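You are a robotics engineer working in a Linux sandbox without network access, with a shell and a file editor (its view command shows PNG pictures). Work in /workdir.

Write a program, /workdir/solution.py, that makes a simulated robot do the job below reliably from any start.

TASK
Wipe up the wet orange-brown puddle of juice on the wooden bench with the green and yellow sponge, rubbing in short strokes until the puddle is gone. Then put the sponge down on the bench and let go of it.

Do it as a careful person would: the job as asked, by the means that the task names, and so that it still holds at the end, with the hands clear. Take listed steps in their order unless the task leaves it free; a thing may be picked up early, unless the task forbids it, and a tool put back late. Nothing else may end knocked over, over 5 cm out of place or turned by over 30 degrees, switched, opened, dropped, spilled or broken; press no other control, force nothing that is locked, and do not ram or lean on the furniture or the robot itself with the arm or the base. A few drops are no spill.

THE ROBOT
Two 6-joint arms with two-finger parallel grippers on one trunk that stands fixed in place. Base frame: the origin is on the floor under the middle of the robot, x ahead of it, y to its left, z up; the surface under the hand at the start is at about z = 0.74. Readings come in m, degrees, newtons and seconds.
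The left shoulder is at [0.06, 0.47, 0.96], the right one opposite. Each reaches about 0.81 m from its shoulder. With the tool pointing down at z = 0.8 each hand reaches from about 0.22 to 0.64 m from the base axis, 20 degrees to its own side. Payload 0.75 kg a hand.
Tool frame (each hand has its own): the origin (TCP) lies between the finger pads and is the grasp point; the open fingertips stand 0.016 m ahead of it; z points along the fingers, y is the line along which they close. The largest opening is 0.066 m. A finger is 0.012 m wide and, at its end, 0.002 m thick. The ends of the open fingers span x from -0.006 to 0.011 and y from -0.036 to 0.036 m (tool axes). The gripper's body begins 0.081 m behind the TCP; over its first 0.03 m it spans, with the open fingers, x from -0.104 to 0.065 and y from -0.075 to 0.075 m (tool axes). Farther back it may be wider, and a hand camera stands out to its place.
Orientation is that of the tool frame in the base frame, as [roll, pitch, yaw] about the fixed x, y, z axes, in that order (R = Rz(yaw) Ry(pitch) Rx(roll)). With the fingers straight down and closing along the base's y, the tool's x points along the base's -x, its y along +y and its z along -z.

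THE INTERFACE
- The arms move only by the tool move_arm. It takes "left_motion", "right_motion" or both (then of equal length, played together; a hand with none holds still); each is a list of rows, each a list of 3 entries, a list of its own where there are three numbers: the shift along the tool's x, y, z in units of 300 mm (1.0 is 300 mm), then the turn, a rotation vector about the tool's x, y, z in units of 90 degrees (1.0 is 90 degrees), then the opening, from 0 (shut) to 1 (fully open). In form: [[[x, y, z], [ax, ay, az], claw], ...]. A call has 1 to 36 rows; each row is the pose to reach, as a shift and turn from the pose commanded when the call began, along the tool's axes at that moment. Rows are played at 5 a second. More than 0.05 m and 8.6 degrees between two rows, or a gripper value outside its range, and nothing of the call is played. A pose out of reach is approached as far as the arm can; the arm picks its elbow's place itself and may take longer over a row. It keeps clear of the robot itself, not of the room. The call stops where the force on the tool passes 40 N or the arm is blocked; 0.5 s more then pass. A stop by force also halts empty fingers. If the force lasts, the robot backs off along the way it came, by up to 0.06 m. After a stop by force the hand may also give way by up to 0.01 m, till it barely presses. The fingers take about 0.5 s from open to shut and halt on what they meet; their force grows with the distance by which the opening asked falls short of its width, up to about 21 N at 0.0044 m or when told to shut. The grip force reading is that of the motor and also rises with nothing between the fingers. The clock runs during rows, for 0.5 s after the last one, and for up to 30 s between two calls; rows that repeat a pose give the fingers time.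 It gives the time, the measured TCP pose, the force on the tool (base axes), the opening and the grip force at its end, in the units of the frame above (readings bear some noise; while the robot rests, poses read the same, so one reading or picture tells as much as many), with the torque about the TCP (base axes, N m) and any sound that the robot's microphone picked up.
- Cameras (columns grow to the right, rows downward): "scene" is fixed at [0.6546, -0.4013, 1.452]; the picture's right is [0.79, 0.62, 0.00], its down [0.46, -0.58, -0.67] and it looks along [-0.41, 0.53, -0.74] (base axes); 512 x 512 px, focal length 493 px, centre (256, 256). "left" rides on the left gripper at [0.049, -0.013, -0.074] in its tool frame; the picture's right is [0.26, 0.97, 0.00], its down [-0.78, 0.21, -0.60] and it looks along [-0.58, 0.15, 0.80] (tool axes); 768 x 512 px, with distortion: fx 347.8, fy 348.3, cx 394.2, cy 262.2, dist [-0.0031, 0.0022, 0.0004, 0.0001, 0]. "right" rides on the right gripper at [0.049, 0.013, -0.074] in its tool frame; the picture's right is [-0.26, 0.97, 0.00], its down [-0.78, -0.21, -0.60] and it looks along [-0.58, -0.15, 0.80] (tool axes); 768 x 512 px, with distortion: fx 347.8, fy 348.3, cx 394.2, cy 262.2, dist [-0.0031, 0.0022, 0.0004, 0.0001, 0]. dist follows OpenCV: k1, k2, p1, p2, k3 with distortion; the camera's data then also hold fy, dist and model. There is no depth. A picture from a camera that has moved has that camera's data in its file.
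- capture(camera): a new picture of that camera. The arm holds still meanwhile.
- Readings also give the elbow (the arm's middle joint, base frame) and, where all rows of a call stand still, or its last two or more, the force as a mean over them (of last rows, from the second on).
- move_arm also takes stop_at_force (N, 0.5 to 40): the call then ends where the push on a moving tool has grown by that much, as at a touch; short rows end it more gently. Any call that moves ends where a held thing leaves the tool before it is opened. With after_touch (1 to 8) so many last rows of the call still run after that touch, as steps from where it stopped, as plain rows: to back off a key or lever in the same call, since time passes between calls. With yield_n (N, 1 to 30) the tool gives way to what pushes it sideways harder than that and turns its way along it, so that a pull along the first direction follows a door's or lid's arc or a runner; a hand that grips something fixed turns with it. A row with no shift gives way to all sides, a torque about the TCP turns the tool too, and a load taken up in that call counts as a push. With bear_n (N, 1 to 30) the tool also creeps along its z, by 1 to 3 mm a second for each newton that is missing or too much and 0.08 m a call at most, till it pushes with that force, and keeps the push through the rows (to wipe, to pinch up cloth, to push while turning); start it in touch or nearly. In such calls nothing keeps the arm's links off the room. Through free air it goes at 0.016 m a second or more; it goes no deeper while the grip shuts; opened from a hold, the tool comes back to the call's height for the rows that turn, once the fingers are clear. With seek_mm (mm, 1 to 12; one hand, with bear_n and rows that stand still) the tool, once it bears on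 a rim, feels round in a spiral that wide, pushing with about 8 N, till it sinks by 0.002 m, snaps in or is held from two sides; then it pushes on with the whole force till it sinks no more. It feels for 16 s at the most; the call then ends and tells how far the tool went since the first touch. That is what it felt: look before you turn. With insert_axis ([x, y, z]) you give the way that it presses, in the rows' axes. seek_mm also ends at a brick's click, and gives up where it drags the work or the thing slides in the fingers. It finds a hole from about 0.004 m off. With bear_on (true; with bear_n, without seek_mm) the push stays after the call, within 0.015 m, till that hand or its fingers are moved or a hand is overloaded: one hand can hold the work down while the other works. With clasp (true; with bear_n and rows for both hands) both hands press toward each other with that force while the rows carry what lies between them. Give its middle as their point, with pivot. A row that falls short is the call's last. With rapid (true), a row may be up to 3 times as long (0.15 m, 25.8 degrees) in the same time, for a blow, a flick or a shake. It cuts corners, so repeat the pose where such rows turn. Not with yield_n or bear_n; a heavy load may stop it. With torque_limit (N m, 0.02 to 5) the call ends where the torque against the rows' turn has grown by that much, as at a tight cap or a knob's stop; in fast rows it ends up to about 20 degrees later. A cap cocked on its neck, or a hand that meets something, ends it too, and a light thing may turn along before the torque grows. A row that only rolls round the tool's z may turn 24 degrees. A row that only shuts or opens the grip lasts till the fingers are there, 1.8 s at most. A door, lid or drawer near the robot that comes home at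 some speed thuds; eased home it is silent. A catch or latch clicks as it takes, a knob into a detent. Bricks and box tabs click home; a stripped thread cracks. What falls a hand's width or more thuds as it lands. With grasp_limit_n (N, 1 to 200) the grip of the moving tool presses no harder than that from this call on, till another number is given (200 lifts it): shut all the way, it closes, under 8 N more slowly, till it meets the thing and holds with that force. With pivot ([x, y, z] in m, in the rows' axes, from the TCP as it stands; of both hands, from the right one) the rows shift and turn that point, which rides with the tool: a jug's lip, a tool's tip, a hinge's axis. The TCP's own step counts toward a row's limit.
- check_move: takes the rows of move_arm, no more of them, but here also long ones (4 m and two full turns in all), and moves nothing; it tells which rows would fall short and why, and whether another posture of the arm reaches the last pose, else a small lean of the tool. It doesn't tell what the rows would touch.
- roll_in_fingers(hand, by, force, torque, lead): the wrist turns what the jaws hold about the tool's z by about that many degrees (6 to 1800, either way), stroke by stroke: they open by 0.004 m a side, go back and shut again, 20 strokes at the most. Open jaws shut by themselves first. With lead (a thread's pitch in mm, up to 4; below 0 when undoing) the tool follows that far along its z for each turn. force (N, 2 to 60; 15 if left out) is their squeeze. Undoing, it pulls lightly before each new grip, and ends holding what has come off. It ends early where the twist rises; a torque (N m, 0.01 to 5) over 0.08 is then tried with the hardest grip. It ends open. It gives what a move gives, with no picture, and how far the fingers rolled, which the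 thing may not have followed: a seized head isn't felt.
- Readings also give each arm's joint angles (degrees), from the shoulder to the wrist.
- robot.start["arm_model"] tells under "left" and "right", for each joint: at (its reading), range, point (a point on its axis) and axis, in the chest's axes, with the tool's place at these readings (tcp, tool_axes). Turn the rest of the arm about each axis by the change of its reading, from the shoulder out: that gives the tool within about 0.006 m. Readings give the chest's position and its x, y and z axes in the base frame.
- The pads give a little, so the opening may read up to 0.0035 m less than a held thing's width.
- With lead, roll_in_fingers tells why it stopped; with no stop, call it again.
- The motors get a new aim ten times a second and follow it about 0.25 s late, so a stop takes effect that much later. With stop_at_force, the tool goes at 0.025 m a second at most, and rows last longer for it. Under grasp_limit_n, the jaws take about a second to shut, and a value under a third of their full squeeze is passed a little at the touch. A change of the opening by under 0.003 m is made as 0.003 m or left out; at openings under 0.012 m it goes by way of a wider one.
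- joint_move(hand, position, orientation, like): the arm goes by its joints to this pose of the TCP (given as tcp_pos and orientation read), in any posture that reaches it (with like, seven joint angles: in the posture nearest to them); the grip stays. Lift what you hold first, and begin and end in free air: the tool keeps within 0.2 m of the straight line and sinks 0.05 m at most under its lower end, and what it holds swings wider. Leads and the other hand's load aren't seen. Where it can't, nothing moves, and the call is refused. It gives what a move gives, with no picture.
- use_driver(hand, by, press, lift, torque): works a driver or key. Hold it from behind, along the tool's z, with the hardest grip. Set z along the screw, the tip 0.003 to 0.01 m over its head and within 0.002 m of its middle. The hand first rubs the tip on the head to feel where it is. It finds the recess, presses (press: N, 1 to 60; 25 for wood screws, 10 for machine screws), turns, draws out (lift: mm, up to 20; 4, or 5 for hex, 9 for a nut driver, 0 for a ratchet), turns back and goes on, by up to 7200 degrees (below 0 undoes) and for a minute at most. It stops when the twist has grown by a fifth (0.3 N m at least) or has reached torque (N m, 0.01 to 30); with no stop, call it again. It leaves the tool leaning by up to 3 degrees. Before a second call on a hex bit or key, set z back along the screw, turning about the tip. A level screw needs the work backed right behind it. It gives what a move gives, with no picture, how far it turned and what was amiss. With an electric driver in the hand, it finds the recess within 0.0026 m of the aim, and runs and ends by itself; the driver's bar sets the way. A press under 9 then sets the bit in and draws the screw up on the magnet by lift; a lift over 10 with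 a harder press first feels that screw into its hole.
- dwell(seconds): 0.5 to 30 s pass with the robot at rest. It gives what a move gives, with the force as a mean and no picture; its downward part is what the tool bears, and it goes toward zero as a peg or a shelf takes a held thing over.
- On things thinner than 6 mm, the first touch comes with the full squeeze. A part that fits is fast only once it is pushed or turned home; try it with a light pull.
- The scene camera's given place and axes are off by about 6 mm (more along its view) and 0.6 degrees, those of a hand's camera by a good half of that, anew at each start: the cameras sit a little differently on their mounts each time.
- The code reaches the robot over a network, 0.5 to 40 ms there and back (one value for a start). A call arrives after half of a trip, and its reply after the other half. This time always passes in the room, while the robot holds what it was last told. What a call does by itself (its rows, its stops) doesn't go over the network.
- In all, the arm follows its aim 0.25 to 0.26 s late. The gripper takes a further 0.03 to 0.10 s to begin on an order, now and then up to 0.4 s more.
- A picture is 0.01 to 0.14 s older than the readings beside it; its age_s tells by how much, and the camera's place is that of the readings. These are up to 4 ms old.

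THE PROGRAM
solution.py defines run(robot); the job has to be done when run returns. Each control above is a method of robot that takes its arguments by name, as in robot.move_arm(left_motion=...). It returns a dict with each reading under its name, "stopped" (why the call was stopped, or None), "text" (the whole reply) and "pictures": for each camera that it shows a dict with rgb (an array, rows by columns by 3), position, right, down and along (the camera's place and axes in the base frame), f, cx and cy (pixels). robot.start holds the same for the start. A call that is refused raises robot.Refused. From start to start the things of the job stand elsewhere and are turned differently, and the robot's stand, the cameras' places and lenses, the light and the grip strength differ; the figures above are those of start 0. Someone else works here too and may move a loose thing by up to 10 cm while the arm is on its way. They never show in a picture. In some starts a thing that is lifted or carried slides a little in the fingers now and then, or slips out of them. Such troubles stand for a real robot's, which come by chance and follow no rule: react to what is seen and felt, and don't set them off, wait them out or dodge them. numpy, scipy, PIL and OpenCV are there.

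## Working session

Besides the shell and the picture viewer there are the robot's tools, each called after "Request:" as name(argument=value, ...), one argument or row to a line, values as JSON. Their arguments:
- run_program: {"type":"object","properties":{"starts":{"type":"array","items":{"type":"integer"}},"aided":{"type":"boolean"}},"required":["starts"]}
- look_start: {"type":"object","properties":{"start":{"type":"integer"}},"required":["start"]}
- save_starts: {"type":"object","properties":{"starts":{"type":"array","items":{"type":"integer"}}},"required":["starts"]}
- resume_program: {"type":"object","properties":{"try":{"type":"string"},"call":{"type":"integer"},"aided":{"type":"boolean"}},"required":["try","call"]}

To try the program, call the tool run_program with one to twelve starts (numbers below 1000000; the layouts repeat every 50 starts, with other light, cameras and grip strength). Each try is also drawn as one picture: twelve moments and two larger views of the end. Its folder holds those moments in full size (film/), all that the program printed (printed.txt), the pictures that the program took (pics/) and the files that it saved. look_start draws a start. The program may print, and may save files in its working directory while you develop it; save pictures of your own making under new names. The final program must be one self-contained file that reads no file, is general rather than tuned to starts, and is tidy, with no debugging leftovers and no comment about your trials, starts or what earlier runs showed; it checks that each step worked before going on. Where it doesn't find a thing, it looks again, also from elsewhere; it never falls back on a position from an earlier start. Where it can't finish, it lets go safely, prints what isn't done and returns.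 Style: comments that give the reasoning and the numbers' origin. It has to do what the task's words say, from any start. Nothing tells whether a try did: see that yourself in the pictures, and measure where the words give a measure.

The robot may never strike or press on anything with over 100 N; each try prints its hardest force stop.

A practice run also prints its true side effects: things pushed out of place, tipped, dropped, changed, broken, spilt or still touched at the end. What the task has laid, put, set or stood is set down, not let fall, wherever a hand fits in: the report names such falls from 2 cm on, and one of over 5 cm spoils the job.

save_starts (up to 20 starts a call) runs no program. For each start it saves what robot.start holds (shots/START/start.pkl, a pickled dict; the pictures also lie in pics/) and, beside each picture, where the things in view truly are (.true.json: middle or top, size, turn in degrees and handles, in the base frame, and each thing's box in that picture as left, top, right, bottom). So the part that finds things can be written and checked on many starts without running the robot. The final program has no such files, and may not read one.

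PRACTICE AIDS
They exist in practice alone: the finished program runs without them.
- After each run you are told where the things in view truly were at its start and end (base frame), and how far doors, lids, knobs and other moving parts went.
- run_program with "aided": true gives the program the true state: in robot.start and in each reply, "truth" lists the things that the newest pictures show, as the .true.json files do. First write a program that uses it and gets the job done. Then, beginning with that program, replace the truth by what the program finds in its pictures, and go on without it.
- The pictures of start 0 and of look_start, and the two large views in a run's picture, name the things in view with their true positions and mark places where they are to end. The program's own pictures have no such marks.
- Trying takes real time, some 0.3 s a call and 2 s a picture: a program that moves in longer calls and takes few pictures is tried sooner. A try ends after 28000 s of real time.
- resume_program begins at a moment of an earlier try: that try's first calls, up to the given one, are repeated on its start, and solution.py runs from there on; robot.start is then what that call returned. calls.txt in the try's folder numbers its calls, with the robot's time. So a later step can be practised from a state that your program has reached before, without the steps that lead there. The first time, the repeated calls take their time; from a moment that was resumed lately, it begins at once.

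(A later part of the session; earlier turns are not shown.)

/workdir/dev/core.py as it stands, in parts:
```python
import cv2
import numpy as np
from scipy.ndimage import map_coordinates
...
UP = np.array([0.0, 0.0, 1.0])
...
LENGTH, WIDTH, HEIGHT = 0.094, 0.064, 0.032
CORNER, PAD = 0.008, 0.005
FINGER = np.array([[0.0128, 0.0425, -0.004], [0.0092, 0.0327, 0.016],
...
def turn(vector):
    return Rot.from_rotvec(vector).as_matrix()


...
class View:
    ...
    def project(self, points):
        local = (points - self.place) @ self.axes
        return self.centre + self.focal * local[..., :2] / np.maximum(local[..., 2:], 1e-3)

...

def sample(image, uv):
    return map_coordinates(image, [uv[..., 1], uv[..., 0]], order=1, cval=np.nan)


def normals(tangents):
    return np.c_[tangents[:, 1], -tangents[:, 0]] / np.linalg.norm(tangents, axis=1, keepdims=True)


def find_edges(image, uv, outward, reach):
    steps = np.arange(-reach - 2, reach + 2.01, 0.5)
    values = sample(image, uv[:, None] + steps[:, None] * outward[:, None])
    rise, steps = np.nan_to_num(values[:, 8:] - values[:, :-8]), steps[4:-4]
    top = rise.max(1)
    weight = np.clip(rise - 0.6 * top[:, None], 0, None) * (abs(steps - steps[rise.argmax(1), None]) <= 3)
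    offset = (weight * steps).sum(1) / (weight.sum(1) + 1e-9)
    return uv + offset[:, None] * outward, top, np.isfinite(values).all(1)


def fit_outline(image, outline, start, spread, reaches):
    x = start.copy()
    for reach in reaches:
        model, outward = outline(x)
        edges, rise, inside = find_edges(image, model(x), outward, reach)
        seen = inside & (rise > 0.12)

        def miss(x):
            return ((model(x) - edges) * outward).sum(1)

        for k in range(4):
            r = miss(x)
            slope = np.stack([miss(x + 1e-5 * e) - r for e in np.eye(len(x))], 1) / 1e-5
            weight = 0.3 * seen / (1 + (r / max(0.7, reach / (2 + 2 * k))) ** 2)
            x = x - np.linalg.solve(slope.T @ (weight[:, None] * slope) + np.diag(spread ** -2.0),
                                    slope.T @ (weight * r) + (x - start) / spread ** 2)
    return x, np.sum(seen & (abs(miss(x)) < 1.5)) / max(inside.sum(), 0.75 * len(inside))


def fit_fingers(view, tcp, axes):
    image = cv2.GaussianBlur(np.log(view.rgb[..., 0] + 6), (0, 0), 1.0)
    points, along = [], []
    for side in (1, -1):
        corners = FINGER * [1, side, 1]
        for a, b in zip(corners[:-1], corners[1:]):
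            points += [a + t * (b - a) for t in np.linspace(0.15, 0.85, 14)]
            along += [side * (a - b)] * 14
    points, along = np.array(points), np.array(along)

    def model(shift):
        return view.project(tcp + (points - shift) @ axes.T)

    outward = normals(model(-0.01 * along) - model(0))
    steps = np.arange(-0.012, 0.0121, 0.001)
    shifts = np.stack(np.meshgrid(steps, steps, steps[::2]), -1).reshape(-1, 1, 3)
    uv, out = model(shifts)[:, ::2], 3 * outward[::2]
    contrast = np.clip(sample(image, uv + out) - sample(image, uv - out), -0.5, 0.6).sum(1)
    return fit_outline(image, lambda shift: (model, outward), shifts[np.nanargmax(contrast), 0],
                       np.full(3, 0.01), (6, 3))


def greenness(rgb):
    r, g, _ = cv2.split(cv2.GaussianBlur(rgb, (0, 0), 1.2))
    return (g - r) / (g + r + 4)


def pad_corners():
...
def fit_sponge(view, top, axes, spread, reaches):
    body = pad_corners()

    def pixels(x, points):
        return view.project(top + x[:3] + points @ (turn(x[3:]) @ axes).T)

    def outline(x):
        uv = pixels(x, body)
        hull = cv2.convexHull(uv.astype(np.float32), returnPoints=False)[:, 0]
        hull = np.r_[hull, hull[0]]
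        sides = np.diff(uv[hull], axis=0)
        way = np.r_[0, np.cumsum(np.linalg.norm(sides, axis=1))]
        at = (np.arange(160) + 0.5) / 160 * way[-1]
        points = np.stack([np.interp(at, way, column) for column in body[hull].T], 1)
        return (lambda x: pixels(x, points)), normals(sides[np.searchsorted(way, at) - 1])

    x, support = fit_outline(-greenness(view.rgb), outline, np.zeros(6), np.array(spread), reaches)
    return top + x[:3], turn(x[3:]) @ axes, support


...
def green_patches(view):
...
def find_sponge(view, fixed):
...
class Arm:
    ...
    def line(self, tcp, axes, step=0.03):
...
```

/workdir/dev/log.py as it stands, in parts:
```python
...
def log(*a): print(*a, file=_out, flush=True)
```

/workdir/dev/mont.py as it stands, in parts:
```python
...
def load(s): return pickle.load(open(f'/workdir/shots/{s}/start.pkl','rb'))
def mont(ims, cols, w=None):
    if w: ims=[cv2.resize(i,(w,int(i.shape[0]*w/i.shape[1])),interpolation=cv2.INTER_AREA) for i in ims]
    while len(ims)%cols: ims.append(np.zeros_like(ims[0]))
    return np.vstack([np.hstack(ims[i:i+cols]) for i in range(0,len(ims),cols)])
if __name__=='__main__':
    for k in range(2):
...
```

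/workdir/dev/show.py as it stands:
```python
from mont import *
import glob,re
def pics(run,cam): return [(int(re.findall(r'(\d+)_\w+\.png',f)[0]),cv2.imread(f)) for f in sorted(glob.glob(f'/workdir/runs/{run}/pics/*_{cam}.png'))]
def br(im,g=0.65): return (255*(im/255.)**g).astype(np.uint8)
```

```bash
cd /workdir; cut -c1-420 runs/009_start29/log.txt | head -120; ls runs/009_start29/pics | grep png | tr '\n' ' '
```

```text
puddle [404.5 145.5 740. ] 5156
hover q 0.94 tips [-50.3  23.7  79.9] roll -7.7 n [ 0.2 -0.3] yaw 1.2 top [-0.4 -0.6  2.8] z 871.3
 down q 0.99 tips [-23.3  15.7  45.7] roll -7.0 n [-0.2  0.6] yaw -0.3 top [-1.7 -0.4  1. ] z 834.9
 down q 0.82 tips [-7.6 19.4 25.1] roll -8.3 n [-0.5  0.3] yaw -0.2 top [-2.6 -0.4  0.3] z 813.5
 down q 0.74 tips [-2.1 13.3 15.1] roll -8.7 n [-0.9  0. ] yaw 0.1 top [-3.2 -0.7  0.2] z 803.6
 down q 0.86 tips [-1.6  6.   8.3] roll -9.9 n [-1.2 -1.3] yaw 0.1 top [-3.3 -1.5  0.2] z 796.9
 diag q 0.93 tips [-1.   3.9  4.5] roll -10.2 n [-1.3 -1.6] yaw 0.1 top [-3.5 -1.8 -0.2] z 792.7
 diag q 0.87 tips [-1.   1.1  0.4] roll -9.9 n [-1.4 -1.3] yaw 0.1 top [-3.6 -2.1 -0.3] z 788.4
 diag q 0.83 tips [-1.2 -0.2 -1.5] roll -9.8 n [-1.4 -1.3] yaw -0.6 top [-3.3 -5.  -0.2] z 786.6
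 diag q 0.76 tips [-1.  -0.5 -4.4] roll -9.7 n [-1.5 -1.1] yaw -0.9 top [-3.  -8.4 -0.2] z 783.7
 diag q 0.72 tips [-0.8 -1.  -8.9] roll -9.3 n [-1.5 -0.7] yaw 0.1 top [ -3.6 -10.4   0.1] z 779.4
 in   q 0.67 tips [  0.2   0.2 -17.7] roll 0.4 n [-1.7 -0.1] yaw 0.4 top [ -3.8 -12.1   0.1] z 770.9
closed 0.0432 5.6
grasped t 21.4 tcp [267.6  -0.1 771.6] F [-2.7  9.   6.1] gap 43.2 grip 5.6 None
lift t 23.2 tcp [264.6   5.9 784.4] F [-0.3  0.1 -9.1] gap 43.2 grip 5.0 None
near t 25.6 tcp [322.4 213.2 809.3] F [ 6.5 -7.8 -7. ] gap 43.2 grip 5.5 None
over t 27.2 tcp [407.9 141.6 799.2] F [-10.7  11.1   1.8] gap 43.2 grip 6.2 None
down t 29.1 tcp [406.5 143.3 779. ] F [ 2.6 -3.8  4.5] gap 43.2 grip 5.3 None
bear t 31.3 tcp [406.5 143.9 768.7] F [-8.8  7.2  8.6] gap 43.5 grip 6.2 None
time: 31.3
left_tcp_pos: [0.4065, 0.1439, 0.7687]
left_orientation: [179.5, 16.7, 136.6]
left_ft_force: [-8.8, 7.2, 8.6]
left_mean force: [-3.52, 2.14, 6.69]
left_ft_torque: [0.34, 0.3, 0.03]
left_finger_gap: 0.0435
left_grip_force: 6.2
left_joint angles: [43.5, 33.0, 0.0, 103.9, -1.1, 26.4, 1.0]
left_elbow: [0.215, 0.3231, 1.1793]
right_tcp_pos: [0.3018, -0.3601, 0.9981]
right_orientation: [179.8, -0.9, 179.9]
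right_ft_force: [3.9, 1.8, -1.7]
right_mean force: [4.15, 2.08, -1.01]
right_ft_torque: [-0.01, -0.09, -0.01]
right_finger_gap: 0.0661
right_grip_force: 0.0
right_joint angles: [24.0, -15.8, 0.0, 118.7, 0.6, 77.8, 24.0]
right_elbow: [0.0379, -0.4801, 1.265]
left joints allow a turn about the tool's z of: [170.0, -170.0]
chest position: [-0.0001, -0.0001, 0.96]
chest axes: [[1.0, 0.0, 0.0001], [0.0, 1.0, 0.0], [-0.0001, 0.0, 1.0]]
rub t 34.5 tcp [403.3 138.3 767.1] F [-7.2  2.6  9. ] gap 43.5 grip 5.7 None
time: 34.5
left_tcp_pos: [0.4033, 0.1383, 0.7671]
left_orientation: [179.7, 17.1, 136.3]
left_ft_force: [-7.2, 2.6, 9.0]
left_ft_torque: [0.32, 0.33, -0.01]
left_finger_gap: 0.0435
left_grip_force: 5.7
left_joint angles: [44.2, 33.3, 0.0, 103.8, -1.2, 25.8, 1.5]
left_elbow: [0.2141, 0.32, 1.178]
right_tcp_pos: [0.3017, -0.3602, 0.9982]
right_orientation: [179.8, -0.8, 179.9]
right_ft_force: [3.3, 1.5, -0.7]
right_ft_torque: [-0.01, -0.05, -0.01]
right_finger_gap: 0.0661
right_grip_force: 0.0
right_joint angles: [24.0, -15.8, 0.0, 118.7, 0.6, 77.8, 24.0]
right_elbow: [0.0379, -0.4801, 1.265]
left joints allow a turn about the tool's z of: [170.0, -170.0]
chest position: [-0.0001, -0.0002, 0.96]
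chest axes: [[1.0, 0.0, 0.0001], [0.0, 1.0, 0.0001], [-0.0001, -0.0001, 1.0]]
lift t 36.1 tcp [401.5 147.3 786.5] F [ 5.4 -6.1 -9.2] gap 43.2 grip 5.6 None
back t 37.9 tcp [312.9 231.3 816.1] F [ 9.  -9.3 -5.9] gap 43.2 grip 5.5 None
left 468
over t 39.7 tcp [406.1 145.9 801.6] F [-10.8  10.5   1.8] gap 43.2 grip 5.6 None
down t 41.7 tcp [408.3 144.4 778.6] F [ 3.9 -2.5  5.8] gap 43.2 grip 5.5 None
bear t 43.9 tcp [407.4 144.9 769. ] F [-8.5  8.4  8.5] gap 43.5 grip 6.1 None
time: 43.9
left_tcp_pos: [0.4074, 0.1449, 0.769]
left_orientation: [179.0, 16.9, 136.7]
left_ft_force: [-8.5, 8.4, 8.5]
left_mean force: [-3.3, 4.27, 6.46]
left_ft_torque: [0.27, 0.34, 0.05]
left_finger_gap: 0.0435
left_grip_force: 6.1
left_joint angles: [43.5, 33.0, 0.0, 103.9, -2.4, 26.3, 2.3]
left_elbow: [0.2152, 0.323, 1.1791]
right_tcp_pos: [0.3016, -0.3602, 0.9986]
right_orientation: [179.7, -0.8, 179.9]
right_ft_force: [2.6, 2.3, -1.7]
right_mean force: [2.98, 1.42, -0.83]
right_ft_torque: [-0.02, -0.03, 0.0]
right_finger_gap: 0.0661
right_grip_force: 0.0
right_joint angles: [24.0, -15.9, 0.0, 118.7, 0.6, 77.8, 24.0]
right_elbow: [0.0371, -0.48, 1.2651]
left joints allow a turn about the tool's z of: [170.0, -170.0]
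chest position: [0.0, -0.0001, 0.96]
chest axes: [[1.0, 0.0, 0.0], [0.0, 1.0, 0.0], [0.0, 0.0, 1.0]]
rub t 47.1 tcp [402.  136.1 767.2] F [-5.8  0.1  9.8] gap 43.5 grip 6.5 None
time: 47.1
left_tcp_pos: [0.402, 0.1361, 0.7672]
left_orientation: [179.2, 17.3, 136.4]
left_ft_force: [-5.8, 0.1, 9.8]
left_ft_torque: [0.31, 0.3, 0.04]
left_finger_gap: 0.0435
left_grip_force: 6.5
left_joint angles: [44.8, 33.3, 0.0, 103.8, -2.7, 25.6, 3.5]
left_elbow: [0.2119, 0.3191, 1.178]
right_tcp_pos: [0.3017, -0.3603, 0.9989]
right_orientation: [179.7, -0.8, 179.9]
right_ft_force: [3.2, 1.3, -1.4]
right_ft_torque: [0.0, -0.08, -0.07]
right_finger_gap: 0.0661
right_grip_force: 0.1
right_joint angles: [24.0, -15.9, 0.0, 118.7, 0.6, 77.9, 24.0]
right_elbow: [0.0371, -0.48, 1.2651]
left joints allow a turn about the tool's z of: [180.0, -170.0]
chest position: [-0.0001, -0.0002, 0.96]
chest axes: [[1.0, 0.0, 0.0001], [0.0, 1.0, 0.0001], [-0.0001, -0.0001, 1.0]]
lift t 48.7 tcp [400.7 146.6 786.8] F [ 3.  -3.4 -9.1] gap 43.2 grip 6.1 None
back t 50.4 tcp [312.  228.5 813.2] F [ 9.5 -8.7 -6.1] gap 43.2 grip 5.6 None
left 404
over t 52.3 tcp [404.5 147.1 802.1] F [-11.6   9.1   2.1] gap 43.2 grip 5.6 None
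down t 54.2 tcp [405.8 146.9 776.8] F [-9.4  7.5  5. ] gap 43.2 grip 5.1 None
bear t 56.4 tcp [407.8 144.9 768.7] F [-10.6   8.8   9. ] gap 43.5 grip 6.5 None
time: 56.4
left_tcp_pos: [0.4078, 0.1449, 0.7687]
left_orientation: [179.4, 16.8, 136.4]
000_left.png 000_right.png 000_scene.png 004_left.png 006_left.png 008_left.png 010_left.png 013_left.png 015_left.png 017_left.png 019_left.png 021_left.png 024_left.png 026_left.png 028_left.png 031_left.png 033_left.png 037_left.png 039_left.png 042_left.png 045_left.png 046_scene.png 049_left.png 052_left.png 054_left.png 058_left.png 059_scene.png 062_left.png 065_left.png 067_left.png 071_left.png 072_scene.png 077_left.png 079_left.png 081_left.png 
```

View /workdir/runs/009_start29/film.png

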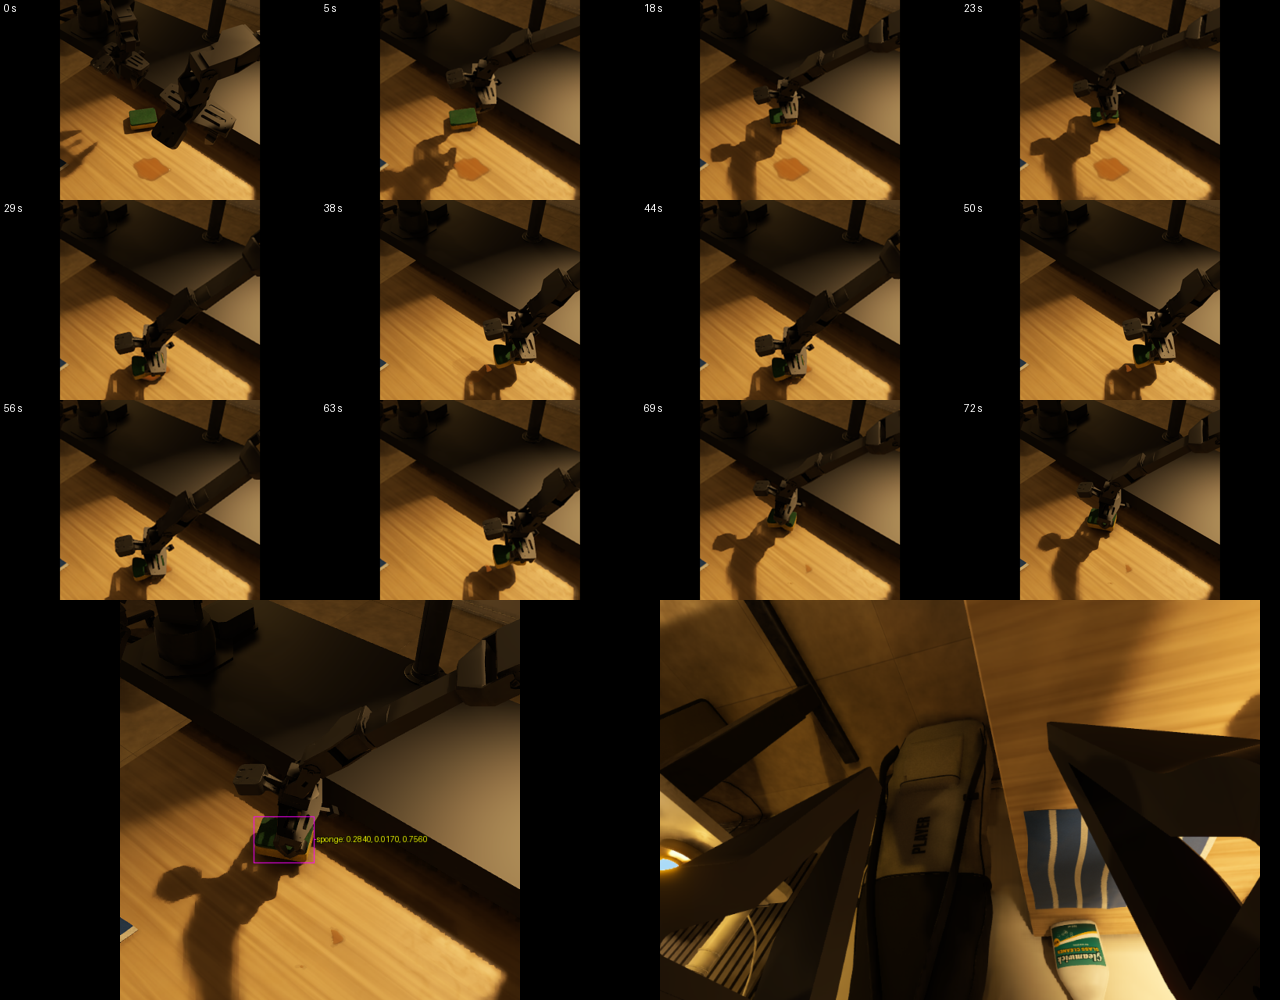

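```bash
cd /workdir; tail -8 runs/009_start29/log.txt | cut -c1-200; python3 - <<'E'
import sys; sys.path.insert(0,'dev')
from show import *
P=dict(pics('009_start29','left'))
ims=[]
for k in (8,10,24,26,28,33,37,39,42,45,58,71,79,81):
    if k in P:
        im=br(P[k],0.8); cv2.putText(im,str(k),(5,40),0,1.4,(255,255,255),2); ims.append(im)
cv2.imwrite('dev/a.png',mont(ims,4,440))
E
```

```text
lift t 61.2 tcp [401.3 145.9 785.4] F [-0.3 -1.1 -9.5] gap 43.2 grip 5.2 None
back t 63.0 tcp [315.3 231.1 818.2] F [ 8.2 -9.6 -4.8] gap 43.2 grip 5.6 None
left 328
home t 65.4 tcp [280.7  11.  804.2] F [-6.1 14.7  2.2] gap 43.2 grip 5.6 None
down t 67.4 tcp [277.9   7.7 775.3] F [-3.3 12.1  5.2] gap 43.2 grip 6.0 None
bear t 69.1 tcp [278.2   7.1 772.3] F [-4.7 13.8  5.5] gap 43.2 grip 5.6 None
open t 70.7 tcp [278.5   5.  772.3] F [-6.9 15.3  3.3] gap 66.1 grip 0.2 None
rel q 0.70 tips [  1.8  -0.7 -16. ] roll -0.2 n [-1.  -1.3] top [0. 0. 0.] z 772.0
```

View /workdir/dev/a.png

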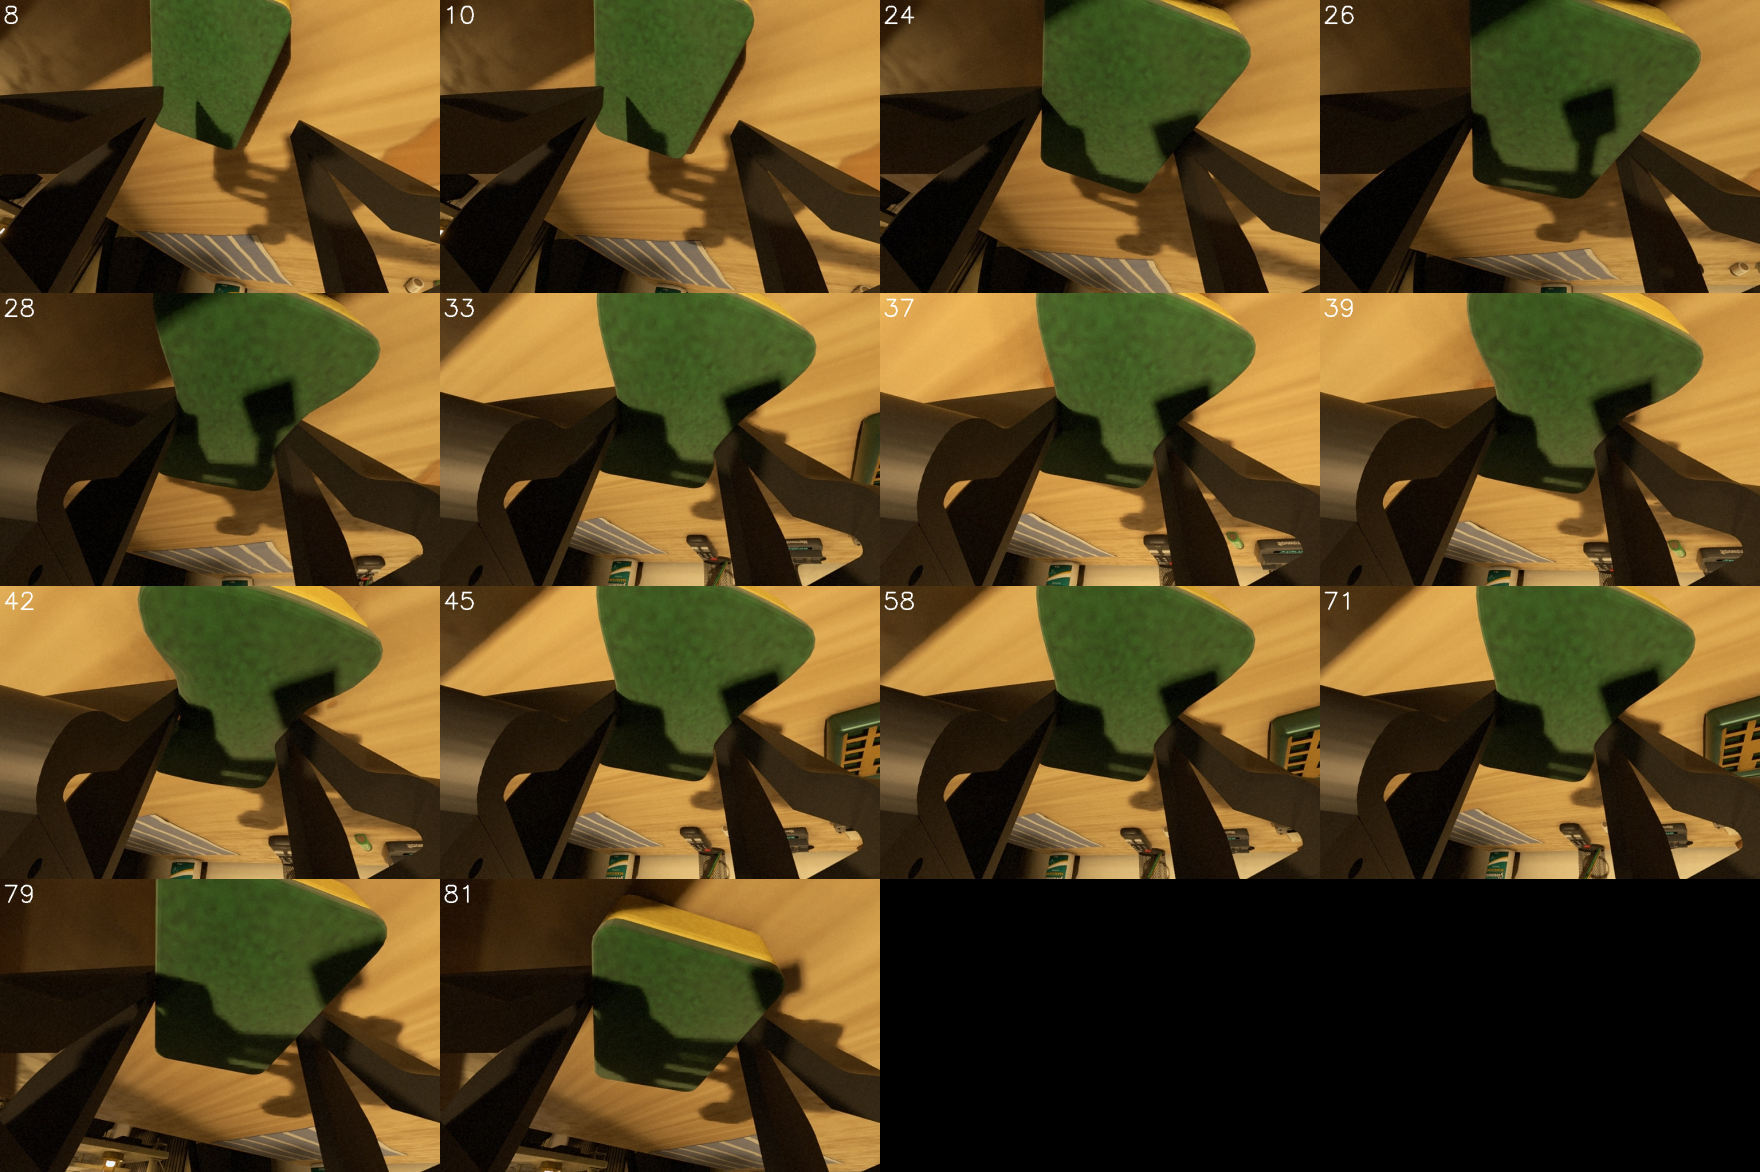

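```bash
cd /workdir; cat runs/009_start29/pics/081_left.json | head -40; cat > dev/vw.py <<'E'
import json, cv2, numpy as np
exec(open('/workdir/dev/core.py').read())
def view(run,k,cam):
    d=json.load(open(f'/workdir/runs/{run}/pics/{k:03d}_{cam}.json'))
    d['rgb']=cv2.imread(f'/workdir/runs/{run}/pics/{k:03d}_{cam}.png')[...,::-1].copy()
    return View(d)
def overlay(v,fit,g=0.7):
    im=(255*(v.rgb[...,::-1]/255)**g).astype(np.uint8).copy()
    if fit is not None:
        for p in v.project(fit[0]+pad_corners()@fit[1].T): cv2.circle(im,tuple(np.round(p).astype(int)),1,(255,0,255),-1)
        h=cv2.convexHull(v.project(fit[0]+pad_corners()@fit[1].T).astype(np.int32)); cv2.polylines(im,[h],True,(255,255,255),1)
        cv2.putText(im,'%.2f'%fit[2],(5,500),0,1,(255,255,255),2)
    return im
E
python3 - <<'E'
import sys; sys.path.insert(0,'dev')
from vw import *
from mont import mont
ims=[]
for k in (10,26,79,81):
    v=view('009_start29',k,'left')
    ps=green_patches(v); print(k,ps)
    f=None
    for top,h in ps:
        size = v.focal[0] * WIDTH / np.linalg.norm(top - v.place)
        f=fit_sponge(v,top,turn(h*UP),[0.02, 0.02, 0.015, 0.06, 0.06, 0.3],[max(3, round(size * share)) for share in (0.25, 0.15, 0.06, 0.03, 0.01)])
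    ims.append(overlay(v,f))
    if k in(81,10): 
        g=greenness(v.rgb); ims.append(cv2.applyColorMap(np.clip(128+g*300,0,255).astype(np.uint8),cv2.COLORMAP_JET))
cv2.imwrite('dev/a.png',mont(ims,2))
E
```

```text
{"position": [0.2309, 0.0736, 0.828], "right": [0.7677, 0.6392, -0.0449], "down": [0.429, -0.4608, 0.777], "along": [0.476, -0.6157, -0.6279], "f": 347.8, "cx": 394.2, "cy": 262.2, "fy": 348.3, "dist": [-0.0031, 0.0022, 0.0004, 0.0001, 0], "model": "radial", "age_s": 0.097}10 [(array([0.27214482, 0.01353795, 0.772     ], dtype=float32), np.float32(-0.72664213))]
26 [(array([0.26250002, 0.00550001, 0.772     ], dtype=float32), np.float32(-0.7853981))]
79 [(array([0.27673975, 0.01597261, 0.772     ], dtype=float32), np.float32(-1.1441687))]
81 [(array([0.2728, 0.0234, 0.772 ], dtype=float32), np.float32(-1.1071486))]
```

View /workdir/dev/a.png

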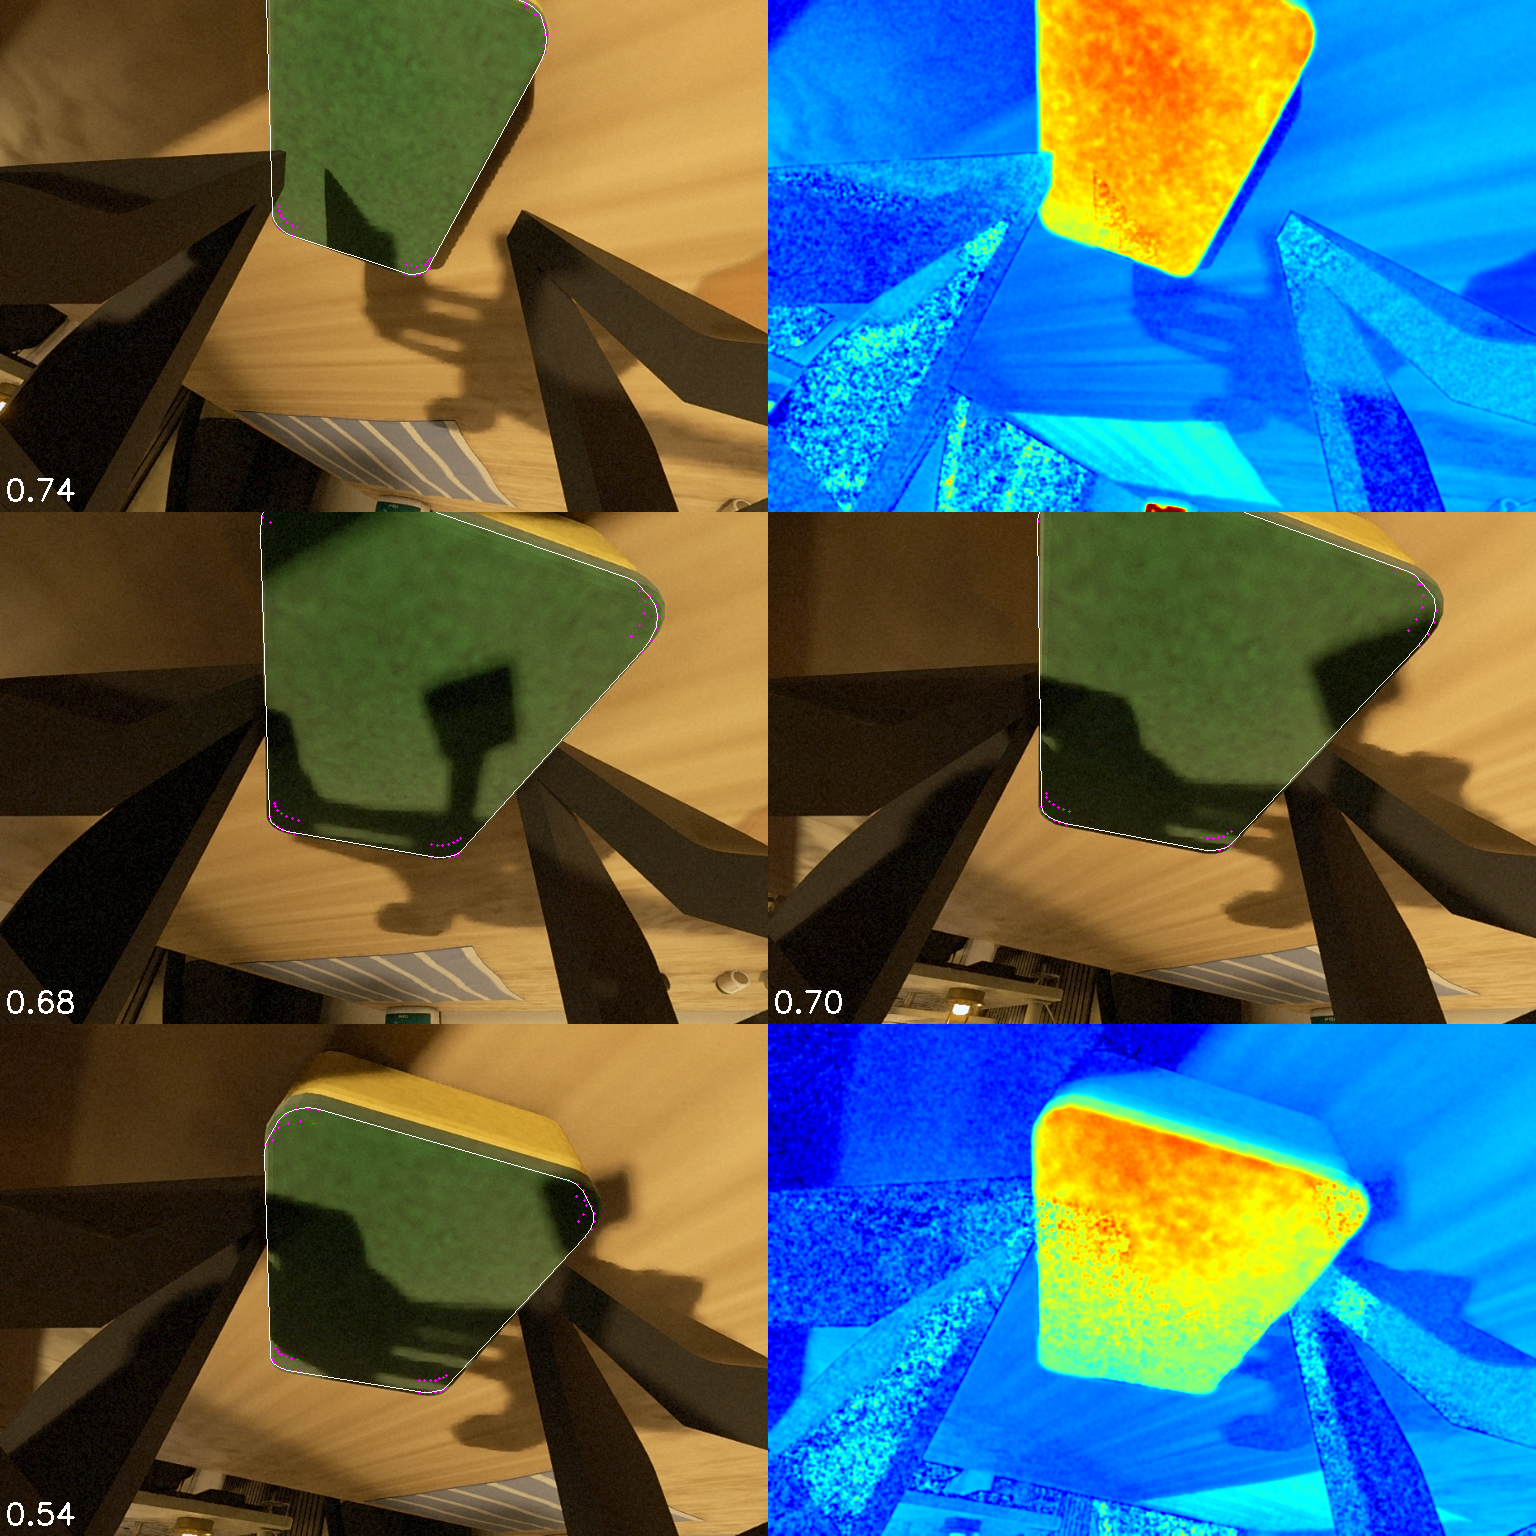

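```bash
cd /workdir; python3 - <<'E'
s=open('dev/core.py').read()
s=s.replace('''def sample(image, uv):
    return map_coordinates(image, [uv[..., 1], uv[..., 0]], order=1, cval=np.nan)
''','''def sample(image, uv):
    return map_coordinates(image, [uv[..., 1], uv[..., 0]], order=1, cval=np.nan)


def brightness(rgb):
    return cv2.GaussianBlur(np.log(rgb[..., 0] + 6), (0, 0), 1.0)
''')
s=s.replace('''def find_edges(image, uv, outward, reach):
    steps = np.arange(-reach - 2, reach + 2.01, 0.5)
    values = sample(image, uv[:, None] + steps[:, None] * outward[:, None])
''','''def find_edges(read, uv, outward, reach):
    steps = np.arange(-reach - 2, reach + 2.01, 0.5)
    values = read(uv[:, None] + steps[:, None] * outward[:, None])
''')
s=s.replace('''def fit_outline(image, outline, start, spread, reaches):
    x = start.copy()
    for reach in reaches:
        model, outward = outline(x)
        edges, rise, inside = find_edges(image, model(x), outward, reach)
''','''def fit_outline(outline, start, spread, reaches):
    x = start.copy()
    for reach in reaches:
        model, outward, read = outline(x)
        edges, rise, inside = find_edges(read, model(x), outward, reach)
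''')
s=s.replace('''    image = cv2.GaussianBlur(np.log(view.rgb[..., 0] + 6), (0, 0), 1.0)
    points''','''    read = partial(sample, brightness(view.rgb))
    points''')
s=s.replace('''np.clip(sample(image, uv + out) - sample(image, uv - out), -0.5, 0.6).sum(1)
    return fit_outline(image, lambda shift: (model, outward), shifts''','''np.clip(read(uv + out) - read(uv - out), -0.5, 0.6).sum(1)
    return fit_outline(lambda shift: (model, outward, read), shifts''')
s=s.replace('''    body = pad_corners()

''','''    body, green, light = pad_corners(), greenness(view.rgb), brightness(view.rgb)

''')
s=s.replace('''        return (lambda x: pixels(x, points)), normals(sides[np.searchsorted(way, at) - 1])

    x, support = fit_outline(-greenness(view.rgb), outline,''','''        outward = normals(sides[np.searchsorted(way, at) - 1])
        flank = ((pixels(x, points) - pixels(x, points * [1, 1, 0])) * outward).sum(1, keepdims=True) > 2.5
        return (partial(pixels, points=points), outward,
                lambda uv: np.where(flank, 0.5 * sample(light, uv), -sample(green, uv)))

    x, support = fit_outline(outline,''')
s=s.replace('import cv2\n','from functools import partial\n\nimport cv2\n',1)
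open('dev/core.py','w').write(s)
E
cat > dev/t5.py <<'E'
import sys; sys.path.insert(0,'/workdir/dev')
import vw
from vw import *
np.set_printoptions(precision=1,suppress=True,linewidth=200)
for pad,corner in ((0.004,0.008),(0.005,0.008),(0.006,0.008),(0.007,0.008),(0.008,0.008),(0.006,0.006),(0.006,0.007)):
    vw.PAD=pad; vw.CORNER=corner
    print(pad,corner)
    out=[]
    for k in (4,6,8,10,13,15,17,24,26,79,81):
        v=view('009_start29',k,'left'); f=find_sponge(v,False)
        out.append('-' if f is None else '%.2f/%.1f'%(f[2],f[0][2]*1000))
    print(' '.join(out))
E
python3 dev/t5.py
```

```text
0.004 0.008
0.88/775.8 0.93/774.4 0.80/773.6 0.74/773.5 0.93/773.5 0.95/773.1 0.90/773.2 0.76/773.6 0.78/773.5 0.82/773.1 0.71/773.8
0.005 0.008
0.89/775.8 0.96/774.4 0.81/773.6 0.73/773.6 0.93/773.5 0.94/773.1 0.91/773.1 0.73/773.6 0.80/773.6 0.80/773.1 0.68/773.8
0.006 0.008
0.90/775.9 0.98/774.4 0.82/773.6 0.73/773.5 0.92/773.5 0.95/773.1 0.88/773.1 0.74/773.6 0.79/773.6 0.82/773.1 0.71/773.9
0.007 0.008
0.91/776.1 0.97/774.3 0.82/773.6 0.72/773.5 0.92/773.5 0.93/773.1 0.88/773.1 0.72/773.5 0.78/773.6 0.81/773.1 0.70/773.9
0.008 0.008
0.91/776.1 0.97/774.3 0.81/773.6 0.72/773.5 0.90/773.5 0.93/773.1 0.89/773.1 0.73/773.5 0.77/773.6 0.78/773.1 0.69/773.9
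0.006 0.006
0.85/775.7 0.89/774.4 0.75/773.4 0.74/773.4 0.89/773.4 0.91/773.0 0.87/773.0 0.76/773.1 0.71/773.5 0.75/773.0 0.73/773.6
0.006 0.007
0.87/775.6 0.90/774.4 0.78/773.5 0.73/773.4 0.93/773.3 0.97/773.0 0.94/773.0 0.78/773.4 0.79/773.5 0.80/772.9 0.71/773.7
```

```bash
cd /workdir; cat > dev/t6.py <<'E'
import sys; sys.path.insert(0,'/workdir/dev')
import vw
from vw import *
from mont import mont
last={}
fe=vw.find_edges
def spy(read,uv,outward,reach):
    r=fe(read,uv,outward,reach); last['v']=(uv,outward)+r; return r
vw.find_edges=spy
def show(run,k,cam):
    v=view(run,k,cam); f=find_sponge(v,False)
    if f is not None: f=fit_sponge(v,f[0],f[1],[.01]*3+[.06]*3,(8,5,3))
    im=(255*(v.rgb[...,::-1]/255)**0.7).astype(np.uint8).copy()
    uv,o,e,rise,ins=last['v']
    for a,n,b,r,i in zip(uv,o,e,rise,ins):
        if not i: continue
        d=(b-a)@n
        c=(255,0,0) if r<0.12 else (255,255,255) if abs(d)<1.5 else (0,0,255)
        cv2.circle(im,tuple(np.round(a).astype(int)),1,c,-1); cv2.line(im,tuple(np.round(a).astype(int)),tuple(np.round(a+5*d*n).astype(int)),c,1)
    if f is not None: cv2.putText(im,'%d %.2f'%(k,f[2]),(5,500),0,1,(255,255,255),2)
    return im
if __name__=='__main__':
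    cv2.imwrite('/workdir/dev/a.png',mont([show(sys.argv[1],int(k),sys.argv[2]) for k in sys.argv[3:]],2))
E
python3 dev/t6.py 009_start29 left 8 10 24 81
```

```text
(no output)
```

View /workdir/dev/a.png

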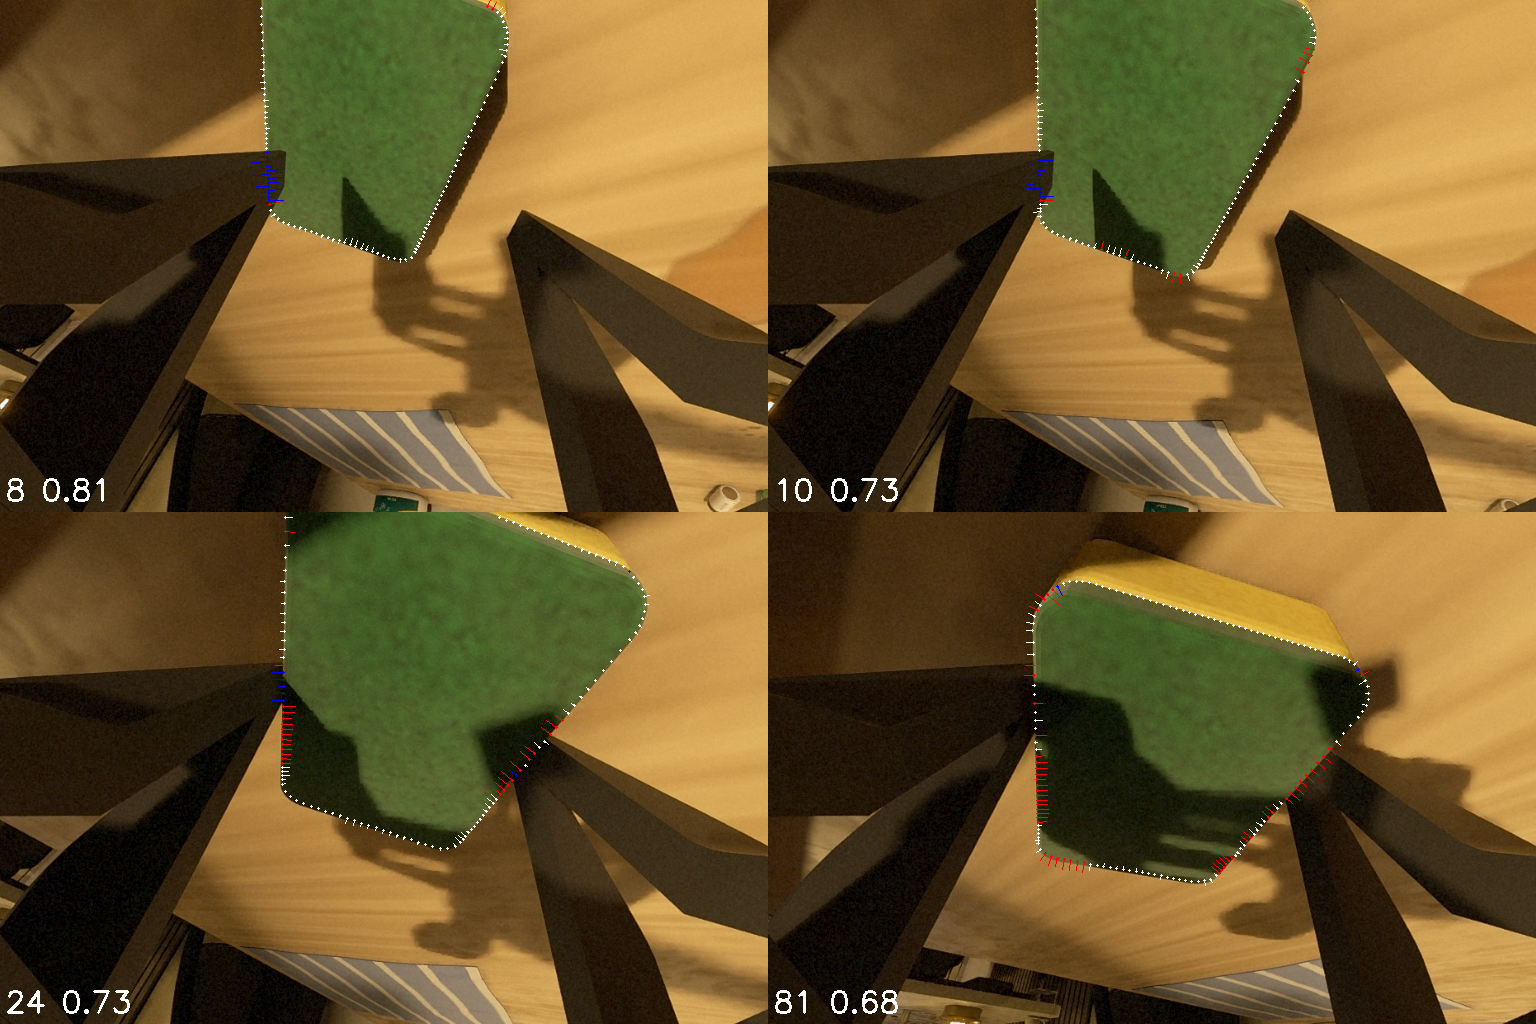

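```bash
cd /workdir; python3 - <<'E'
s=open('dev/core.py').read()
s=s.replace('''    r, g, _ = cv2.split(cv2.GaussianBlur(rgb, (0, 0), 1.2))
    return (g - r) / (g + r + 4)''','''    r, g, _ = cv2.split(rgb)
    return cv2.GaussianBlur((g - r) / (g + r + 4), (0, 0), 1.2)''')
s=s.replace("(abs(miss(x)) < 1.5)","(abs(miss(x)) < 2)").replace("CORNER, PAD = 0.008, 0.005","CORNER, PAD = 0.0075, 0.006")
open('dev/core.py','w').write(s)
E
sed -i 's/^for pad,corner in .*/for pad,corner in ((0.005,0.008),(0.006,0.0075),(0.007,0.007)):/' dev/t5.py; python3 dev/t5.py; cat dev/t4.py | head -30; python3 dev/t4.py | tail -42 | cut -c1-120
```

```text
0.005 0.008
0.96/775.6 0.97/774.1 0.82/773.4 0.82/773.3 0.97/773.4 0.98/773.1 0.98/773.2 0.87/773.6 0.97/773.7 0.95/773.1 0.93/773.9
0.006 0.0075
0.96/775.5 0.97/774.1 0.82/773.3 0.82/773.3 0.97/773.3 0.98/773.1 0.98/773.1 0.89/773.5 0.98/773.7 0.97/773.1 0.96/773.9
0.007 0.007
0.96/775.4 0.98/774.0 0.82/773.2 0.82/773.3 0.97/773.2 0.98/773.1 0.98/773.1 0.88/773.4 0.96/773.6 0.96/773.0 0.96/773.9
from mont import *
from core import *
import time
np.set_printoptions(precision=1,suppress=True,linewidth=200)
for s in range(40):
    d=load(s); sp=[t for t in json.load(open(f'../shots/{s}/pics/000_scene.true.json'))['things'] if t['name']=='sponge'][0]
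    c=np.array(sp['corners']); e=max([c[1]-c[0],c[2]-c[1]],key=np.linalg.norm)
    t=time.time(); v=View(d['pictures']['scene']); f=find_sponge(v,True); b=find_puddle(v)
    print(s,len(green_patches(v)),None if f is None else ('%.2f'%f[2],(f[0]-[*sp['centre'][:2],.772])*1000,round(np.degrees(wrap(2*(bearing(f[1][:,0])-bearing(e)))/2),1)),MAP[b].mean(0)*1000,b.sum()*4,'%.2f'%(time.time()-t))Traceback (most recent call last):
  File "/workdir/dev/t4.py", line 6, in <module>
    d=load(s); sp=[t for t in json.load(open(f'../shots/{s}/pics/000_scene.true.json'))['things'] if t['name']=='sponge'][0]
                                        ~~~~^^^^^^^^^^^^^^^^^^^^^^^^^^^^^^^^^^^^^^^^^^
FileNotFoundError: [Errno 2] No such file or directory: '../shots/0/pics/000_scene.true.json'
```

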